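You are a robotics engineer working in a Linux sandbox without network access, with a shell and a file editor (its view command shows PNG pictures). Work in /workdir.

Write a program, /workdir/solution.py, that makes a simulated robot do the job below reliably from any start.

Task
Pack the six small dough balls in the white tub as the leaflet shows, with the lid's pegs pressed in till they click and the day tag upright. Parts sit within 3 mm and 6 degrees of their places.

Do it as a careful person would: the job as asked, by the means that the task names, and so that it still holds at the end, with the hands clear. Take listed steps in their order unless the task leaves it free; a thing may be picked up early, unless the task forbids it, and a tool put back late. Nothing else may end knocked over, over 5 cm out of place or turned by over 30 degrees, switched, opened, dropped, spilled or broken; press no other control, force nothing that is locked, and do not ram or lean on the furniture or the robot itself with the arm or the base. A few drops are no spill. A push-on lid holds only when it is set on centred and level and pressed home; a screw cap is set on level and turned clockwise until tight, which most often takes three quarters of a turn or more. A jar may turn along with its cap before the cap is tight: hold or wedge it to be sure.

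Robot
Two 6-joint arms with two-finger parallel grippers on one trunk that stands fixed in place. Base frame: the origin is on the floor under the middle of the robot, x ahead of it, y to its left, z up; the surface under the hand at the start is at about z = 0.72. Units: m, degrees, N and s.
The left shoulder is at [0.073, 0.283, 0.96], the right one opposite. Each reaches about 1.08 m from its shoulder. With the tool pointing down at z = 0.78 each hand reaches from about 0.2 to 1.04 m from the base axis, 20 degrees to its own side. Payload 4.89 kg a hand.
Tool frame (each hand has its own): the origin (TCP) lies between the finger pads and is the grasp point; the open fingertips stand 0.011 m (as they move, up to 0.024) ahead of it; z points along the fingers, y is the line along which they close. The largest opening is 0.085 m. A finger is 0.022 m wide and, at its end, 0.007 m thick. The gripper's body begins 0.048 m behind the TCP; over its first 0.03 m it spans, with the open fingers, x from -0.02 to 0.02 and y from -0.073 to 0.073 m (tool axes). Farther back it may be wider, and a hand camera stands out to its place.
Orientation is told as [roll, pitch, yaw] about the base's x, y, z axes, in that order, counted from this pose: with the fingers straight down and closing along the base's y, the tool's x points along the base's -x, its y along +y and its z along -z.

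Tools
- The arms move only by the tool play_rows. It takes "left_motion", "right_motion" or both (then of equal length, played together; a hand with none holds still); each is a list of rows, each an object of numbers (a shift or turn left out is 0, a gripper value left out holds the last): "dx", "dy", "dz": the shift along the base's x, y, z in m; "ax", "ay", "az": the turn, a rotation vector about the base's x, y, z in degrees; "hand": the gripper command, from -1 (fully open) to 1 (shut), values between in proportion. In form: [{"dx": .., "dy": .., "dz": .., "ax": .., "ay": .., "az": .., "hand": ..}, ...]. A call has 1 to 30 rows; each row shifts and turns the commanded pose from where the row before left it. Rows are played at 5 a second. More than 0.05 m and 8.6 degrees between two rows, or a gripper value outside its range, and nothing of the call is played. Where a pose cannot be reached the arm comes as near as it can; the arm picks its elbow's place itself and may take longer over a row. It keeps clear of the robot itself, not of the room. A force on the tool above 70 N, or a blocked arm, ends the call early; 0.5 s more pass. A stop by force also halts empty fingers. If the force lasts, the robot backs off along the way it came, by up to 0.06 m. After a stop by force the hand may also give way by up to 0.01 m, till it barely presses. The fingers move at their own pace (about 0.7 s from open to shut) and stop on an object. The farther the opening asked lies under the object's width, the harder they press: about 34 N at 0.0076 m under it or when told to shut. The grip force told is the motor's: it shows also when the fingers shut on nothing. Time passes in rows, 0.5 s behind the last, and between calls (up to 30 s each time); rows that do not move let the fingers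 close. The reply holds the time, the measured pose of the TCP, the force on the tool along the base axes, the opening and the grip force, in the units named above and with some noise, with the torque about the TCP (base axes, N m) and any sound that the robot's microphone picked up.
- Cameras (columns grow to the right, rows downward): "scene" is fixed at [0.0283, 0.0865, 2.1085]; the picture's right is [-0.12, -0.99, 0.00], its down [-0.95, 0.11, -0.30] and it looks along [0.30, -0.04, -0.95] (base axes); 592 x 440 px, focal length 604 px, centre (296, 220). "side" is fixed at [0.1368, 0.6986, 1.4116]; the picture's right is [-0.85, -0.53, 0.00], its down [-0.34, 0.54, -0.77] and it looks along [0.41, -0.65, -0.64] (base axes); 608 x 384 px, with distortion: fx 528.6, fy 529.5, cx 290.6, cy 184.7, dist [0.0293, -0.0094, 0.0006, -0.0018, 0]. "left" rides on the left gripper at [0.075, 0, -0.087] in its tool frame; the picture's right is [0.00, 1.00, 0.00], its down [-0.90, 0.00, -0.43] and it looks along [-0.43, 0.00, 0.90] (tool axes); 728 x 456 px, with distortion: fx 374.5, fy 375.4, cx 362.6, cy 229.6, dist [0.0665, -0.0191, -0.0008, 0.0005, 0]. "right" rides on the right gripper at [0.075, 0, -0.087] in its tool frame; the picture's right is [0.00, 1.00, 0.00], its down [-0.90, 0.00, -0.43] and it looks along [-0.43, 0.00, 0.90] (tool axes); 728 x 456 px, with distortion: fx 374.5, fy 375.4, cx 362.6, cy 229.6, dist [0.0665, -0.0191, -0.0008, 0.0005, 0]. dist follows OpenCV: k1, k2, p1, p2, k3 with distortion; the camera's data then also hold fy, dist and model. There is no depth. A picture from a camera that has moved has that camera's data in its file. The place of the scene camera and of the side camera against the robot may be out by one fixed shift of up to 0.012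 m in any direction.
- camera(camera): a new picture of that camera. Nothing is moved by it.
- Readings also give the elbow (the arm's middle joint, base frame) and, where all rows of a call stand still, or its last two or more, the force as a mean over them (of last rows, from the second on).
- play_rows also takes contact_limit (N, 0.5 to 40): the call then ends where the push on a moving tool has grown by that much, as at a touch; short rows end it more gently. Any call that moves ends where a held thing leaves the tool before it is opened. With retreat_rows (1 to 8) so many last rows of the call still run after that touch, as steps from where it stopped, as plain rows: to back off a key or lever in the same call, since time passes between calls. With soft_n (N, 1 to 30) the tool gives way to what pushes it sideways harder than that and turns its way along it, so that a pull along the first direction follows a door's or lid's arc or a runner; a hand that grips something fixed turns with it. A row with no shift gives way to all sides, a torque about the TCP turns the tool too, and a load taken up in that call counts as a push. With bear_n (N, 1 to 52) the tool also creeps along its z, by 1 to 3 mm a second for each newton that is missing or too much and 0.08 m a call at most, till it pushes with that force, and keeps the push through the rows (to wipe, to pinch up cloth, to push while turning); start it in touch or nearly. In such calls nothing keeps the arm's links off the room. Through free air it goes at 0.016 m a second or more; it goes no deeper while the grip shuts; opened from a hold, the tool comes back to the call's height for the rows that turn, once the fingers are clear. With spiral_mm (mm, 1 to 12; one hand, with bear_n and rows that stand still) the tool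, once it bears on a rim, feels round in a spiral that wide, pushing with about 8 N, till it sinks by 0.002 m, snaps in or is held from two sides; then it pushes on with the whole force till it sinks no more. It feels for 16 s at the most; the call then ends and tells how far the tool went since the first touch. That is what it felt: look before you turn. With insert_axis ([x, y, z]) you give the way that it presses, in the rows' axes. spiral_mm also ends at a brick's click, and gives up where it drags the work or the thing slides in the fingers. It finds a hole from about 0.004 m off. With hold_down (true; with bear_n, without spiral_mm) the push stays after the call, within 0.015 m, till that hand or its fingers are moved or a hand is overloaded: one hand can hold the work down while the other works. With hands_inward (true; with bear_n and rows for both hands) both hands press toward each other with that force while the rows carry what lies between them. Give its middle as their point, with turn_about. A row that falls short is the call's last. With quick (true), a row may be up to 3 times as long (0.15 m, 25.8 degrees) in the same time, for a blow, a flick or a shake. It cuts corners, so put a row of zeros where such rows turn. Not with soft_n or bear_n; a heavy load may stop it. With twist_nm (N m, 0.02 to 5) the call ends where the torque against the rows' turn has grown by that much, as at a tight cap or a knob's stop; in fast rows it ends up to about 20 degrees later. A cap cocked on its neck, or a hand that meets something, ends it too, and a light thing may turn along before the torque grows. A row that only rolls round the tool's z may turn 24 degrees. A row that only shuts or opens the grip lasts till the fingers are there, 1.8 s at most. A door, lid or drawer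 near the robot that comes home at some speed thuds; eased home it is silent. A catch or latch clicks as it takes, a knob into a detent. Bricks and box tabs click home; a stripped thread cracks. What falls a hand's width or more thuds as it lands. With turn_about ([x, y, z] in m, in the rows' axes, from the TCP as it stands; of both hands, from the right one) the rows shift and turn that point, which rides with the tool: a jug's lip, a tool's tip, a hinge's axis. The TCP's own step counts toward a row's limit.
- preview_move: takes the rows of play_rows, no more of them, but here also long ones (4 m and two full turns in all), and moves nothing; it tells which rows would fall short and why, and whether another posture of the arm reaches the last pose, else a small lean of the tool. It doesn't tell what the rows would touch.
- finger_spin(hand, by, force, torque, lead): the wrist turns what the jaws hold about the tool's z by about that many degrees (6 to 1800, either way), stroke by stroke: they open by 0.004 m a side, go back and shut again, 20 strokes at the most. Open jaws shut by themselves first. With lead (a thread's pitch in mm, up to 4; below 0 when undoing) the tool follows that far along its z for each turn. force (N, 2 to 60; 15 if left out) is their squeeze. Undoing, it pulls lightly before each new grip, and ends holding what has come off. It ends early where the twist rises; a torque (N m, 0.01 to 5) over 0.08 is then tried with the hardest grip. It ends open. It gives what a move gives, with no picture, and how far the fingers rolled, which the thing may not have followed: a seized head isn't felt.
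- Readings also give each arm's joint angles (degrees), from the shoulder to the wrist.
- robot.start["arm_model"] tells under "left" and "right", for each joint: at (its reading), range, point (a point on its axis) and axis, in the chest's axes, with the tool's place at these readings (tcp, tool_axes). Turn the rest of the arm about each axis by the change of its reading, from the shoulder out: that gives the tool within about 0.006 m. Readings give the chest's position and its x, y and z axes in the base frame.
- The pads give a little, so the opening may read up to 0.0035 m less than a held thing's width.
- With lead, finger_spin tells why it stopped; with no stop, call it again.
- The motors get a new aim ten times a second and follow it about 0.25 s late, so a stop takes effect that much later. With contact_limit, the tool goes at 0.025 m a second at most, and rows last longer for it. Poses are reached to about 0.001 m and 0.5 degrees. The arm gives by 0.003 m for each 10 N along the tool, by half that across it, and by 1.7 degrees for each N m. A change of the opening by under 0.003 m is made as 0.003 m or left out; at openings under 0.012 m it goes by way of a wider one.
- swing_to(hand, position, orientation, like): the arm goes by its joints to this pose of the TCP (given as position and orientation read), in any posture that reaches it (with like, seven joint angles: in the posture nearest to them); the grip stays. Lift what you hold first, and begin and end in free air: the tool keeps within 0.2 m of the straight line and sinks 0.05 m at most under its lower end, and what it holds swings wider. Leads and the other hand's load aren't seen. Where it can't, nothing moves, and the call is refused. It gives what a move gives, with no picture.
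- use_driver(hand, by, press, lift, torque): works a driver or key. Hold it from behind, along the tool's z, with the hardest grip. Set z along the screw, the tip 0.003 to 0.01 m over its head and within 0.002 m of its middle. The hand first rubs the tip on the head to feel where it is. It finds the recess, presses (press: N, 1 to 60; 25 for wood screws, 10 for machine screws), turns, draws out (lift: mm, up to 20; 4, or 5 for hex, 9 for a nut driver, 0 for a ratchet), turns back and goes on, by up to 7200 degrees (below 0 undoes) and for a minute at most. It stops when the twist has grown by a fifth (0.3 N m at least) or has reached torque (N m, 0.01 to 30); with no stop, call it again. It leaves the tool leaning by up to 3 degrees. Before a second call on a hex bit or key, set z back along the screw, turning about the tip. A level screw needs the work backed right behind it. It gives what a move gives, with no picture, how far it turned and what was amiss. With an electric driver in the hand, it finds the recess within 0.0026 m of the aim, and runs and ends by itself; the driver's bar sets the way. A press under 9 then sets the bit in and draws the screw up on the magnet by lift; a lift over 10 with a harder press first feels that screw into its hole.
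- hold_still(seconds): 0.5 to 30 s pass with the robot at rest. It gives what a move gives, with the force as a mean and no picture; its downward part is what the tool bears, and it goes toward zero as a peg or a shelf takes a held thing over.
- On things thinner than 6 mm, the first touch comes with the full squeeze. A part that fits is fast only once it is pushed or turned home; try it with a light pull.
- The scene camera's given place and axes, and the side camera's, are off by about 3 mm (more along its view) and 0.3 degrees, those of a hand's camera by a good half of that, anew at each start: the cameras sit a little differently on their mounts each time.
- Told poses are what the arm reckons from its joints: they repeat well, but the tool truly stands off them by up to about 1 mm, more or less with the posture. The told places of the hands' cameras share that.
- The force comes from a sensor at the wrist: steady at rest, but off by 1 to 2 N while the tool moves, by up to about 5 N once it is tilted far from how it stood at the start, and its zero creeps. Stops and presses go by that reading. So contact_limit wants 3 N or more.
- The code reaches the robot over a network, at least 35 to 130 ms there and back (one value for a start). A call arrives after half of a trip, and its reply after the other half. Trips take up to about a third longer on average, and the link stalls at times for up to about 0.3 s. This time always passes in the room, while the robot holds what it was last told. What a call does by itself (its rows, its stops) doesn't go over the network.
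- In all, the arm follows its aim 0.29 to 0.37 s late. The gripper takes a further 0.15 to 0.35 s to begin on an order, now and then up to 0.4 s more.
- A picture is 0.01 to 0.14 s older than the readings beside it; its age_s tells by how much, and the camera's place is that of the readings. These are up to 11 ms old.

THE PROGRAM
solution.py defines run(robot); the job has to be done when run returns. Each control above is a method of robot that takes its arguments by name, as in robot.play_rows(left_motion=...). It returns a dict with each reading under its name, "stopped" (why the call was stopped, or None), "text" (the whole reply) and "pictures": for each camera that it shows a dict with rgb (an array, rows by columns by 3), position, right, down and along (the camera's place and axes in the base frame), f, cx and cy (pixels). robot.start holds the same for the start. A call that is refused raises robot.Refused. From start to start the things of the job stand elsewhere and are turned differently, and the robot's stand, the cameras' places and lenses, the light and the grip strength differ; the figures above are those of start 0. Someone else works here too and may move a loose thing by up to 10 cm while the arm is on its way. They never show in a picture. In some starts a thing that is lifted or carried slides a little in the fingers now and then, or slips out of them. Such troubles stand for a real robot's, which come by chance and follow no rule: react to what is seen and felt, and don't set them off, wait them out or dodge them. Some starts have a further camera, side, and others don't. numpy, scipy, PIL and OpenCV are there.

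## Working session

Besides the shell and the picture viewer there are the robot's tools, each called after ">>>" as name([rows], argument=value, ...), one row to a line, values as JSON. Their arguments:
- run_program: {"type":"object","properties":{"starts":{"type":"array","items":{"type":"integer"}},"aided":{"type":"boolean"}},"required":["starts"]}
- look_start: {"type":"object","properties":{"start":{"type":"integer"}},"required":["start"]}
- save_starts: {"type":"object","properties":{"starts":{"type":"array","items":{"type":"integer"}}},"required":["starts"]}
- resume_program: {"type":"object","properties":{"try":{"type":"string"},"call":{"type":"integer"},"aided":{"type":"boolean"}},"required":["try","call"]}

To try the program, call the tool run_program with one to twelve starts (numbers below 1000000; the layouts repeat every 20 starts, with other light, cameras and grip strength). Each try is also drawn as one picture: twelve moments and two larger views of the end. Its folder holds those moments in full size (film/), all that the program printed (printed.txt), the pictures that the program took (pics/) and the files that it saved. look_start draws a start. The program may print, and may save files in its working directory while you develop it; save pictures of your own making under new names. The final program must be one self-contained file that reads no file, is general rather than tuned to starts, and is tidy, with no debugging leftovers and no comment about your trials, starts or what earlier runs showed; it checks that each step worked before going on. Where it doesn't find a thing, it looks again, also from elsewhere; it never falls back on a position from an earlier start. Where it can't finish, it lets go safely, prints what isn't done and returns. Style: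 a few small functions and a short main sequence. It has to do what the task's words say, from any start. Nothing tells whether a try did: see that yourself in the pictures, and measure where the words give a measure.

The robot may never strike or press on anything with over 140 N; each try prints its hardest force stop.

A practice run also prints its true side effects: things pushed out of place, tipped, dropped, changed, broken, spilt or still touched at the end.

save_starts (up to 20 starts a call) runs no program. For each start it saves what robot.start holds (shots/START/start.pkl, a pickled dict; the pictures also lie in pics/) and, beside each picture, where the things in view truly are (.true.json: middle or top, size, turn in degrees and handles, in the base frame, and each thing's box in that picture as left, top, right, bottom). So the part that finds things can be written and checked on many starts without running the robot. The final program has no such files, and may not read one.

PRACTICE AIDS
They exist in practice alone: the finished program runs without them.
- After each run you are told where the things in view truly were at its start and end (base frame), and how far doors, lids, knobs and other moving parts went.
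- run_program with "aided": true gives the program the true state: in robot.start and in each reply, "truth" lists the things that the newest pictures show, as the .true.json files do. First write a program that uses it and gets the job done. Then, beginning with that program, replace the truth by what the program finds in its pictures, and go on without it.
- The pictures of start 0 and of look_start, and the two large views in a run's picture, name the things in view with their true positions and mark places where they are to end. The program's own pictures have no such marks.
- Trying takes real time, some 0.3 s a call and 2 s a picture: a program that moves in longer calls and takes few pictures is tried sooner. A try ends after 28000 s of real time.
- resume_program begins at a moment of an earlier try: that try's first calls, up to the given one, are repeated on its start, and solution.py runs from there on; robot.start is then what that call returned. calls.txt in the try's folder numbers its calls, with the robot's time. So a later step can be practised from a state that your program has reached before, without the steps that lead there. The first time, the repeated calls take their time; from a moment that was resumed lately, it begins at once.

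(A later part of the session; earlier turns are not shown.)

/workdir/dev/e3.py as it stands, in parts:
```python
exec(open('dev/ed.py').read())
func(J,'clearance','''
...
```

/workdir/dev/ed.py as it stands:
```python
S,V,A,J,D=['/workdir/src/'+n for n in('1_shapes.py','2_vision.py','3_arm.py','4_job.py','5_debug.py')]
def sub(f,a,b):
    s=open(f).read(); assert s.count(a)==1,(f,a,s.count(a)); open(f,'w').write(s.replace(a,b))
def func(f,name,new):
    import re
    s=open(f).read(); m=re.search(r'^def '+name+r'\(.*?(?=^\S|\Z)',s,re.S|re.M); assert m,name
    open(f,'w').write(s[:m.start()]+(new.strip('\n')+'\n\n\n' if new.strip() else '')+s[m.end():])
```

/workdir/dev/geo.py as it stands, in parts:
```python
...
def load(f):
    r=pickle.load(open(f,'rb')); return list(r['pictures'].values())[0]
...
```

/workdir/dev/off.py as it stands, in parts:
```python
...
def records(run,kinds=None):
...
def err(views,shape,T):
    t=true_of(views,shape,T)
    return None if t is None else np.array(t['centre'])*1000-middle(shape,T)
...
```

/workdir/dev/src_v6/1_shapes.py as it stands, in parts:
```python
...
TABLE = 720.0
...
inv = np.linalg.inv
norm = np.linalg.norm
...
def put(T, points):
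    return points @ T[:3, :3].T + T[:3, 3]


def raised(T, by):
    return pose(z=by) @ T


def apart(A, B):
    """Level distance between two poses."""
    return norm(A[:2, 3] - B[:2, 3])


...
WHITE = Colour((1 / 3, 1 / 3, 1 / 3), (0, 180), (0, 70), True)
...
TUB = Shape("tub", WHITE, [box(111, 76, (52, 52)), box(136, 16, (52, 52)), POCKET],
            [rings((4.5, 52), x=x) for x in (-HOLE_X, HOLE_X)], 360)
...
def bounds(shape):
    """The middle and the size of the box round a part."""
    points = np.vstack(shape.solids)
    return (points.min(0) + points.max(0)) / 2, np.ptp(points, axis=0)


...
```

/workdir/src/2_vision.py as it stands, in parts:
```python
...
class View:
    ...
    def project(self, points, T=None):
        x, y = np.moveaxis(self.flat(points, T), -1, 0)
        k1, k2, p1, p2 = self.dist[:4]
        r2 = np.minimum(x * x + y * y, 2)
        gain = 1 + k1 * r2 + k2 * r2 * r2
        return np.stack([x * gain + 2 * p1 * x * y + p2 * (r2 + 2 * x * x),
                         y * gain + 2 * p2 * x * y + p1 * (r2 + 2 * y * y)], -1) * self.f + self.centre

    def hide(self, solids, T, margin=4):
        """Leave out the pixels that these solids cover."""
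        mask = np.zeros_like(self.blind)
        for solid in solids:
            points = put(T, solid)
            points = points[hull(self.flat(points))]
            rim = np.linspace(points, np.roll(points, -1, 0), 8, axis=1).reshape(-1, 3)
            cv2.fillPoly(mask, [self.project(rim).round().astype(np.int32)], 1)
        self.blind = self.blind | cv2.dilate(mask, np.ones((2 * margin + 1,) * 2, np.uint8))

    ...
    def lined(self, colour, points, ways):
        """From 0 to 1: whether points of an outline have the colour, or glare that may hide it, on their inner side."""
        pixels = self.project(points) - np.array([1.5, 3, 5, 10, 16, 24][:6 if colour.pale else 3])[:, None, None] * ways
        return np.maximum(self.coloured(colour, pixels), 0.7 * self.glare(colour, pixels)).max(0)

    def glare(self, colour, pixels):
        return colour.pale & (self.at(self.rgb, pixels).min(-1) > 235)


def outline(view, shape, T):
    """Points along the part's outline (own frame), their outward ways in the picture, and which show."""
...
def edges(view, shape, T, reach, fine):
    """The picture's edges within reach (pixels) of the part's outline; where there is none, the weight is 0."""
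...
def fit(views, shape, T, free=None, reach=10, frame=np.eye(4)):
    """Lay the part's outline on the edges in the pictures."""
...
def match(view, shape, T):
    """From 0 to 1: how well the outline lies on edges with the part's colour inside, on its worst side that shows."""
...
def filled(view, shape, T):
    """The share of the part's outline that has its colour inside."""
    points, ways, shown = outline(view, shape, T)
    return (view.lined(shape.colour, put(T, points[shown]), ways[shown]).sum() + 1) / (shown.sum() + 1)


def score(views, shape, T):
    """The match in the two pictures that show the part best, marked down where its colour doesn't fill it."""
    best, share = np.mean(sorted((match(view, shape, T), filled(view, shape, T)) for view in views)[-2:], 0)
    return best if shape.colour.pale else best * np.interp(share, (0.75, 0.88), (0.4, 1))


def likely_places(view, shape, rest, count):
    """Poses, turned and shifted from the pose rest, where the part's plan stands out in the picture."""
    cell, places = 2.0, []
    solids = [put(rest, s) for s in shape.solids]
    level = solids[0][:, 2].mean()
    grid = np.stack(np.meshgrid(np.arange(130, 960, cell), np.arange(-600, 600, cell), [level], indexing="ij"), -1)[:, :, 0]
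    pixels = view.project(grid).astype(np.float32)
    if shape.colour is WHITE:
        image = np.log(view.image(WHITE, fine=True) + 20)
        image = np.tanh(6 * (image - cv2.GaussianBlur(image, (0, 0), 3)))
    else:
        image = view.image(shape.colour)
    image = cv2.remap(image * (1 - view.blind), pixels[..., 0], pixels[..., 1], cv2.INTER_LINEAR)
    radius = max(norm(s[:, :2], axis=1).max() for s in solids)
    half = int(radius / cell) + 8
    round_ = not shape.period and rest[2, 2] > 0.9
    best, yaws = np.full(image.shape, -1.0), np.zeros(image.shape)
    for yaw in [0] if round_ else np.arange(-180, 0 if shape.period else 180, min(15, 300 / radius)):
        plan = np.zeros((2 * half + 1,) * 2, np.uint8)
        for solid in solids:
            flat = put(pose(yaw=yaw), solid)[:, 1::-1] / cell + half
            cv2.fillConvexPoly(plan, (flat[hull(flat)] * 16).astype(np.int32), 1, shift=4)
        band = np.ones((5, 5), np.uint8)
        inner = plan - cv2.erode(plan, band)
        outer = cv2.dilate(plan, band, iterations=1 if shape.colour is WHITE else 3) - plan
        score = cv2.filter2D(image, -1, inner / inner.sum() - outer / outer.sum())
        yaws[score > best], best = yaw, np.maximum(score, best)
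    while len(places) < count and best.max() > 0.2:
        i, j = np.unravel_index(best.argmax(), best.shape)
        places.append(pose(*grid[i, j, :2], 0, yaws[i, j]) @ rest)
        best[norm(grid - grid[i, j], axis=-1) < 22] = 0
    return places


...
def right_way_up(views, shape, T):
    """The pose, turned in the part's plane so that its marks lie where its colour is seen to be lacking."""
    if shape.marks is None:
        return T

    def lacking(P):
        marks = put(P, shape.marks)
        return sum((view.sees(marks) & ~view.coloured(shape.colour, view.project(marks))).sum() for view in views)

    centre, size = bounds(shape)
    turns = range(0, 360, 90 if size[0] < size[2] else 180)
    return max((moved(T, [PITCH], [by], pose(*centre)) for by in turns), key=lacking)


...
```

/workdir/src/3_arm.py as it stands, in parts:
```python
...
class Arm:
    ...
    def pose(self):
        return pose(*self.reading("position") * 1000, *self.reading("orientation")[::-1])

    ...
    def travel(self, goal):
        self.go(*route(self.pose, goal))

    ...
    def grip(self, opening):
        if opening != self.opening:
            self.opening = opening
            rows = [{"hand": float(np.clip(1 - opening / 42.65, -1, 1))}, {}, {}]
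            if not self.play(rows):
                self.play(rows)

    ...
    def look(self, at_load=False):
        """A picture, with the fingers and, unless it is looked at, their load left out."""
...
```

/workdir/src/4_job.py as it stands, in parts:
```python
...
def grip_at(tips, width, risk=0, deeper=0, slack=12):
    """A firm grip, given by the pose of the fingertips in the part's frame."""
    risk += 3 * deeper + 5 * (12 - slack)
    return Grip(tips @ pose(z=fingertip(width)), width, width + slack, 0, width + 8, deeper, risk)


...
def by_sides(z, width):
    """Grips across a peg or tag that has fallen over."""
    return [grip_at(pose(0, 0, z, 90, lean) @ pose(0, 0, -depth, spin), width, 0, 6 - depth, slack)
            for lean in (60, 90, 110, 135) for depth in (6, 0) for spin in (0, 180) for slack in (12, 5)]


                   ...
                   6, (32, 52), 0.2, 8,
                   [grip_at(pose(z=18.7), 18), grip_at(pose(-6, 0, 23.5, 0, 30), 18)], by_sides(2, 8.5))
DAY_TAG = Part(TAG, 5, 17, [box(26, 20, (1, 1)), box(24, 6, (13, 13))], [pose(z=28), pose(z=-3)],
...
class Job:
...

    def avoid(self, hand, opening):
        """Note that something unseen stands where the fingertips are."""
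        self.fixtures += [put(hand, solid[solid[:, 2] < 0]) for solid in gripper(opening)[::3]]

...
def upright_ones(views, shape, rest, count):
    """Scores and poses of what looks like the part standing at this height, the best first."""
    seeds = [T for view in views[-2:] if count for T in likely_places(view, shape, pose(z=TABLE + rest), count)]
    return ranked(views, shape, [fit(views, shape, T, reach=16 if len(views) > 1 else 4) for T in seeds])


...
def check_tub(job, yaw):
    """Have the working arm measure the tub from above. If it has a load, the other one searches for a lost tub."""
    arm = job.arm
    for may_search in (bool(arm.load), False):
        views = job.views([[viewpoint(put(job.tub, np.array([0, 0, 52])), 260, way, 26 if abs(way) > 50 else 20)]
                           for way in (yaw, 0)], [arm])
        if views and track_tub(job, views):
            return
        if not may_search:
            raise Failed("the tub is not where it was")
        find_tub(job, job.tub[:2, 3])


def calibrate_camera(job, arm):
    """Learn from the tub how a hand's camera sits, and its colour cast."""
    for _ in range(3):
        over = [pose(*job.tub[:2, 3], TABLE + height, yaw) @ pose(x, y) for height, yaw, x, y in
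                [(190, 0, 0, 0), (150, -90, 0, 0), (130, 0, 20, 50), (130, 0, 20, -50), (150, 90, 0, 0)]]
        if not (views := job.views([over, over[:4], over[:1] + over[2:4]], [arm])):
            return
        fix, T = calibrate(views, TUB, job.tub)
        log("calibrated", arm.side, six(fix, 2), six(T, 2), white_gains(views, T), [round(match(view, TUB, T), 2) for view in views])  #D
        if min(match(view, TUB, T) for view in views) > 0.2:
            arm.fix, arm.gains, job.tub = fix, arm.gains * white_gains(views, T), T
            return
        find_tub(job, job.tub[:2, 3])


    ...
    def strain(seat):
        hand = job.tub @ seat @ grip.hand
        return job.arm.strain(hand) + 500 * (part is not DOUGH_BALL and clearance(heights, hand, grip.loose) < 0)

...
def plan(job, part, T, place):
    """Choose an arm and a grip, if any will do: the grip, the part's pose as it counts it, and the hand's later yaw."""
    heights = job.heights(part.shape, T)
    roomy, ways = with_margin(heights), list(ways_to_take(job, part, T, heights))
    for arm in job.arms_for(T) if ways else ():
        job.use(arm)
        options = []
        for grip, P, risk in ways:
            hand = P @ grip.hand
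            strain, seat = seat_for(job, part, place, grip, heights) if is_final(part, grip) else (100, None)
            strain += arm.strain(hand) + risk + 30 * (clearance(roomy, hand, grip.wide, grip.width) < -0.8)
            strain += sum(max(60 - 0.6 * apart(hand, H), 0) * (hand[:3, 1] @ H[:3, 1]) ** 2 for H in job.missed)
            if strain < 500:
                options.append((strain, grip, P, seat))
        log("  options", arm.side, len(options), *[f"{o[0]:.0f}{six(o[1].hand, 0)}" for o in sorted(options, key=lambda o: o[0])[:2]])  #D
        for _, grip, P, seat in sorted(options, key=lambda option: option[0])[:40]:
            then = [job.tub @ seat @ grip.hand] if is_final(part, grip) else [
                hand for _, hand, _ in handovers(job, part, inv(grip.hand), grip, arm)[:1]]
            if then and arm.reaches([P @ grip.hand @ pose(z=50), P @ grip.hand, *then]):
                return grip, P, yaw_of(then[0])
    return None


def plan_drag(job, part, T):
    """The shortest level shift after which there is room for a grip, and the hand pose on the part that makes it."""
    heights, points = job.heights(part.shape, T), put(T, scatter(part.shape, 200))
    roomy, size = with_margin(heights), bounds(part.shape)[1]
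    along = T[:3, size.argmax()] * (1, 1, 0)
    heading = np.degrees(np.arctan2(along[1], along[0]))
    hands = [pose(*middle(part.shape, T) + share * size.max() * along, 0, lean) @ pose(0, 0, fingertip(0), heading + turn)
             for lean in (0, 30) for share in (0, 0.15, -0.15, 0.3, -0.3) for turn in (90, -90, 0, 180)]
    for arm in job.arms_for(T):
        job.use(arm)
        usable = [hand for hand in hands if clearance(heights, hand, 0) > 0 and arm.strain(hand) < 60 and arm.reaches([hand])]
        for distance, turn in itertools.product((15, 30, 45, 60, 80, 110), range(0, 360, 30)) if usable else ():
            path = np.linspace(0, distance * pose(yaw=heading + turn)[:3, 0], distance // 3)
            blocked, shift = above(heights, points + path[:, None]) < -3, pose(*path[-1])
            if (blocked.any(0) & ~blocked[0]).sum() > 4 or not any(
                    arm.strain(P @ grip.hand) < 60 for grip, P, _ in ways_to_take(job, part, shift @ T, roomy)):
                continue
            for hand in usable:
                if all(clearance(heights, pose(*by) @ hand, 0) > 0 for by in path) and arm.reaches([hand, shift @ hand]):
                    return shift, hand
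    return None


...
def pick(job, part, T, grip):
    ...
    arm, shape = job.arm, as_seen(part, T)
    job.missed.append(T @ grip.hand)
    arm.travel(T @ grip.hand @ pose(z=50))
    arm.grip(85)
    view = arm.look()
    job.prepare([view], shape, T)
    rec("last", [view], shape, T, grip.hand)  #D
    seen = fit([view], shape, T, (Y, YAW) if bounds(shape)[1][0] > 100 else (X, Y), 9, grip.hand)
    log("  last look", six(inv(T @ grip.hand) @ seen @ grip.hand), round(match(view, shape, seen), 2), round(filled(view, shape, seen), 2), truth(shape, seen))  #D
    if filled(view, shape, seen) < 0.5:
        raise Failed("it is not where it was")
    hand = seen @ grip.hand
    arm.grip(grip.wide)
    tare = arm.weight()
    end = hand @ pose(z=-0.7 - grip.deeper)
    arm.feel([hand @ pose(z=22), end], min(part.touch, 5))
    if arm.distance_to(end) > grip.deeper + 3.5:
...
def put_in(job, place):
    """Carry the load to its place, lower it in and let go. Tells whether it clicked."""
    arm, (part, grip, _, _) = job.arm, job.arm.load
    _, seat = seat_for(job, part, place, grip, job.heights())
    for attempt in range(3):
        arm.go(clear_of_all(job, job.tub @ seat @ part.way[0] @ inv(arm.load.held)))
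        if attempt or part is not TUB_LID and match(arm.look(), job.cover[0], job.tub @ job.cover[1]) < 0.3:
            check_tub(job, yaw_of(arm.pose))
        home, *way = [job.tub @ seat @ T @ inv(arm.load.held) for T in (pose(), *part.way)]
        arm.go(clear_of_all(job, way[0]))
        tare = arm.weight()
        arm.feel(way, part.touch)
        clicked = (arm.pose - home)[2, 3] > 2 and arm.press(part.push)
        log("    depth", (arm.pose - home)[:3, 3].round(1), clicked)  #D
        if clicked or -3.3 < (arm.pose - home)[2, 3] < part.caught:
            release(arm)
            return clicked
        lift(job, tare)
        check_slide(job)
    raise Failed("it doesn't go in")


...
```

View /workdir/pics/a.png

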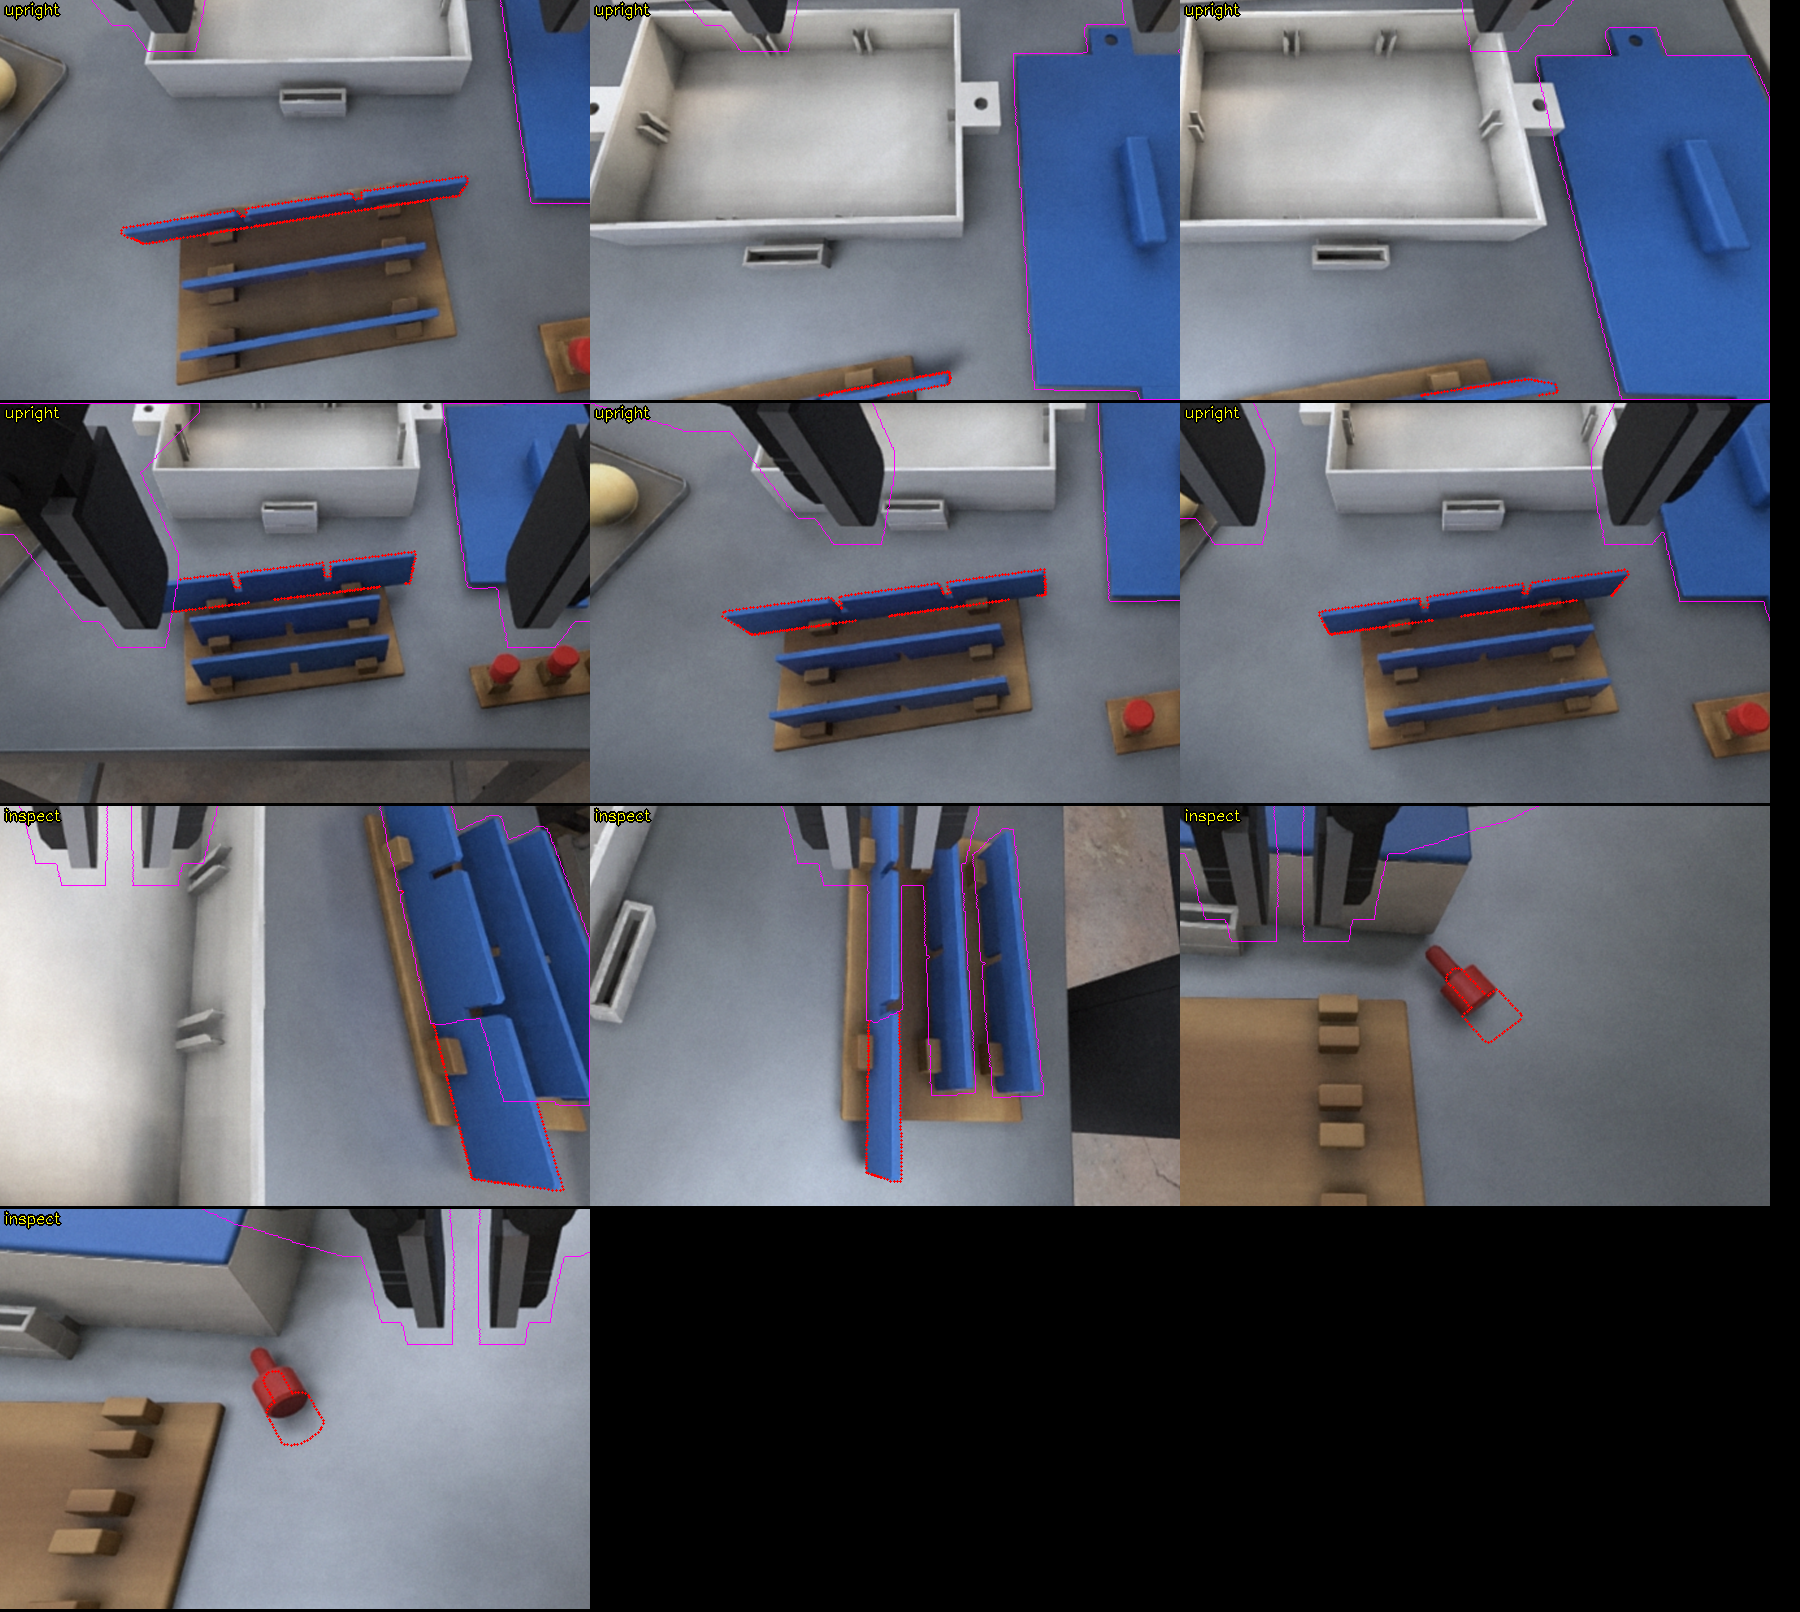

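```bash
cd /workdir; rm -rf dev/src_v7; cp -r src dev/src_v7; python - <<'E'
exec(open('dev/ed.py').read())
func(V,'match','''
def sides(view, shape, T):
    """For each side of the part that shows, from 0 to 1: how well it lies on edges with its colour inside."""
    points, ways, shown = outline(view, shape, T)
    if shown.mean() < 0.25:
        return {}
    centre, values = put(T, shape.solids[0].mean(0)), {}
    slack = 1.2 + 0.6 * view.f[0] / norm(centre - view.T[:3, 3])
    found = [edges(view, shape, T, np.ceil(slack + 1), fine) for fine in (True, shape.colour is WHITE)]
    good = np.max([f.weight * (abs(f.offset) < slack) for f in found], 0)
    good = np.maximum(good * view.lined(shape.colour, put(T, points[shown]), ways[shown]),
                      0.45 * view.glare(shape.colour, found[0].pixels - 3 * ways[shown]))
    for side, axis in enumerate(np.delete(T[:3, :3].T, abs(T[2, :3]).argmax(), 0)):
        way = view.project(centre + axis) - view.project(centre)
        for sign in (1, -1):
            share = np.maximum(sign * ways @ way / norm(way), 0) ** 4
            if share[shown].sum() > max(1.5, 0.15 * share.sum()):
                values[side, sign] = np.average(good, weights=share[shown])
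    return values
''')
func(V,'score','''
def score(views, shape, T):
    """From 0 to 1: how well the part matches the pictures, above all on its worst side. Each side counts in two."""
    seen, values = [found for view in views if (found := sides(view, shape, T))], []
    for side in (0, 1):
        ends = [sorted(found[side, sign] for found in seen if (side, sign) in found) for sign in (1, -1)]
        values += [np.mean(end[-2:]) for end in ends if end] or [0]
    value = (min(values) + np.mean(values)) / 2 * min(len(seen) / len(views[:2]), 1)
    share = np.median([filled(view, shape, T) for view in views])
    return value if shape.colour.pale else value * np.interp(share, (0.75, 0.88), (0.4, 1))
''')
sub(V,'''        best[norm(grid - grid[i, j], axis=-1) < 22] = 0
''','''        best[(abs(put(inv(places[-1]), grid)[..., :2]) < (max(22, (size[0] - size[1]) / 2), 22)).all(-1)] = 0
''')
sub(V,'''def likely_places(view, shape, rest, count):
    """Poses, turned and shifted from the pose rest, where the part's plan stands out in the picture."""
    cell, places = 2.0, []
    solids = [put(rest, s) for s in shape.solids]
    level = solids[0][:, 2].mean()
''','''def likely_places(view, shape, rest, count):
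    """Upright poses, at the height rest, where the part's plan stands out in the picture."""
    cell, places, size = 2.0, [], bounds(shape)[1]
    level = TABLE + rest + shape.solids[0][:, 2].mean()
''')
sub(V,'''    radius = max(norm(s[:, :2], axis=1).max() for s in solids)
    half = int(radius / cell) + 8
    round_ = not shape.period and rest[2, 2] > 0.9
''','''    radius = norm(size[:2]) / 2
    half = int(radius / cell) + 12
''')
sub(V,'''    for yaw in [0] if round_ else np.arange(-180, 0 if shape.period else 180, min(15, 300 / radius)):''','''    for yaw in np.arange(-180, 0, min(15, 300 / radius)) if shape.period else [0]:''')
sub(V,'''        for solid in solids:
            flat = put(pose(yaw=yaw), solid)''','''        for solid in shape.solids:
            flat = put(pose(yaw=yaw), solid)''')
sub(V,'''        score = cv2.filter2D(image, -1, inner / inner.sum() - outer / outer.sum())
        yaws[score > best], best = yaw, np.maximum(score, best)''','''        contrast = cv2.filter2D(image, -1, inner / inner.sum() - outer / outer.sum())
        yaws[contrast > best], best = yaw, np.maximum(contrast, best)''')
sub(V,"places.append(pose(*grid[i, j, :2], 0, yaws[i, j]) @ rest)","places.append(pose(*grid[i, j, :2], TABLE + rest, yaws[i, j]))")
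sub(V,'''for by in turns), key=lacking)''','''for by in turns), key=lambda P: lacking(P) + P[2, 2])''')
sub(J,"for view in views[-2:] if count for T in likely_places(view, shape, pose(z=TABLE + rest), count)]","for view in views if count for T in likely_places(view, shape, rest, count)]")
s=open(J).read()
s=s.replace("match(view, TUB, T)","score([view], TUB, T)").replace("match(view, shape, seen)","score([view], shape, seen)").replace("match(arm.look(), job.cover[0]","score([arm.look()], job.cover[0]")
open(J,'w').write(s)
sub(J,'''grip_at(pose(-6, 0, 23.5, 0, 30), 18)], by_sides(2, 8.5))''','''grip_at(pose(-6, 0, 23.5, 0, 30), 18),
                    grip_at(pose(-1, 0, 24.8, 0, 45), 18, 50)], by_sides(2, 8.5))''')
sub(J,'''    def avoid(self, hand, opening):''','''    def doubt(self, hand):
        """How much a hand pose is like those in which the part was missed."""
        return sum(max(60 - 0.6 * apart(hand, H), 0) * (hand[:3, 1] @ H[:3, 1]) ** 2 for H in self.missed)

    def avoid(self, hand, opening):''')
sub(J,'''            strain += sum(max(60 - 0.6 * apart(hand, H), 0) * (hand[:3, 1] @ H[:3, 1]) ** 2 for H in job.missed)
''','')
sub(J,"strain += arm.strain(hand) + risk + 30 *","strain += arm.strain(hand) + risk + job.doubt(hand) + 30 *")
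sub(J,"            for hand in usable:\n","            for hand in sorted(usable, key=job.doubt):\n")
sub(J,'''    arm = job.arm
    arm.grip(0)
    arm.travel(raised(hand, 60))''','''    arm = job.arm
    job.missed.append(hand)
    arm.grip(0)
    arm.travel(raised(hand, 60))''')
E
grep -n "match(" src/*.py
cat > dev/r5.py <<'E'
exec(open('/workdir/dev/off.py').read())
import sys
out=[]
for run in sys.argv[2:]:
    for n,(k,a) in enumerate(records(run,['upright','tub'])):
        views,shape=a[:2]
        if k=='tub':
            T=fit(views,shape,a[2],reach=9); e=err(views,shape,T); out.append((run,n,k,shape.name,len(views),score(views,shape,T),None if e is None else norm(e),T,0)); continue
        rest,missing,spot=a[2:5]
        kept=[]
        for v,T in upright_ones(views,shape,rest,missing+2):
            if norm(T[:2,3]-spot)<230 and all(apart(T,P)>25 for P in kept):
                kept.append(T); e=err(views,shape,T); out.append((run,n,k,shape.name,len(views),v,999 if e is None else norm(e),T,norm(T[:2,3]-spot)))
pickle.dump(out,open(sys.argv[1],'wb'))
E
R="033_start10 033_start12 033_start15 033_start17 032_start1 032_start3 025_start41 025_start50"
(SRC=/workdir/dev/src_v7 OMP_NUM_THREADS=1 python dev/r5.py /tmp/old.pkl $R &  OMP_NUM_THREADS=1 python dev/r5.py /tmp/new.pkl $R; wait)
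cat > dev/r6.py <<'E'
import pickle,numpy as np,sys
np.set_printoptions(precision=2,suppress=True,linewidth=200)
for name in ('tub','lid','long divider','short divider','dough ball','peg','day tag'):
  for k in ('tub','upright'):
    for f in sys.argv[1:]:
        o=[r for r in pickle.load(open(f'/tmp/{f}.pkl','rb')) if r[3]==name and r[2]==k and r[6] is not None]
        if not o: continue
        lim=13 if name=='tub' else 5
        t=np.array([r[5] for r in o if r[6]<lim]); w=np.sort([r[5] for r in o if r[6]>=lim])
        print(name,k,f,'true',len(t),'>.5:',(t>.5).sum(),np.percentile(t,[0,5,25,50]),'false',len(w),w[-5:])
E
python dev/r6.py old new
```

```text
tub tub old true 162 >.5: 151 [0.4  0.46 0.78 0.89] false 14 [0.09 0.1  0.11 0.11 0.16]
tub tub new true 162 >.5: 151 [0.4  0.46 0.78 0.89] false 14 [0.1  0.1  0.11 0.11 0.16]
lid tub old true 61 >.5: 45 [0.   0.17 0.5  0.88] false 0 []
lid tub new true 61 >.5: 45 [0.   0.17 0.5  0.89] false 0 []
lid upright old true 11 >.5: 11 [0.96 0.96 0.97 0.97] false 17 [0.04 0.06 0.07 0.27 0.29]
lid upright new true 11 >.5: 11 [0.92 0.94 0.96 0.97] false 52 [0.26 0.26 0.27 0.27 0.28]
long divider upright old true 8 >.5: 8 [0.59 0.67 0.83 0.84] false 30 [0.19 0.2  0.2  0.2  0.2 ]
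long divider upright new true 11 >.5: 9 [0.38 0.38 0.83 0.84] false 62 [0.21 0.21 0.21 0.21 0.28]
short divider upright old true 19 >.5: 19 [0.71 0.72 0.75 0.8 ] false 8 [0.08 0.13 0.16 0.65 0.66]
short divider upright new true 24 >.5: 19 [0.12 0.26 0.76 0.81] false 32 [0.18 0.38 0.39 0.47 0.83]
dough ball upright old true 36 >.5: 36 [0.73 0.77 0.82 0.86] false 48 [0.19 0.2  0.22 0.24 0.29]
dough ball upright new true 40 >.5: 36 [0.39 0.44 0.82 0.87] false 84 [0.21 0.23 0.25 0.26 0.27]
peg upright old true 19 >.5: 19 [0.53 0.84 0.95 0.97] false 15 [0.15 0.16 0.17 0.24 0.33]
peg upright new true 34 >.5: 19 [0.4  0.42 0.45 0.93] false 24 [0.16 0.21 0.25 0.25 0.49]
day tag upright old true 10 >.5: 9 [0.42 0.61 0.91 0.97] false 25 [0.09 0.09 0.11 0.14 0.14]
day tag upright new true 19 >.5: 10 [0.4  0.41 0.46 0.59] false 36 [0.08 0.09 0.09 0.1  0.17]
```

```bash
cd /workdir && ls && wc -l src/* && cat build.sh && cat prac.sh
```

```text
build.sh
dev
lg.sh
lg2.sh
pics
prac.sh
runs
shots
show.py
show2.py
solution.py
src
start0
  181 src/1_shapes.py
  321 src/2_vision.py
  146 src/3_arm.py
  786 src/4_job.py
   90 src/5_debug.py
 1524 total
#!/bin/bash
cd /workdir
if [ "$1" = final ]; then cat src/[1-4]*.py | grep -v '#D$' > solution.py; else cat src/[1-5]*.py > solution.py; fi
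python -m pyflakes solution.py 2>/dev/null || python -c "import ast;ast.parse(open('solution.py').read())"
wc -l solution.py
#!/bin/bash
# ./prac.sh "step indices" "DROPS dict"
cd /workdir; ./build.sh; printf '\nSTEPS[:] = [STEPS[i] for i in %s]\nDROPS.update(%s)\n' "$1" "$2" >> solution.py
```

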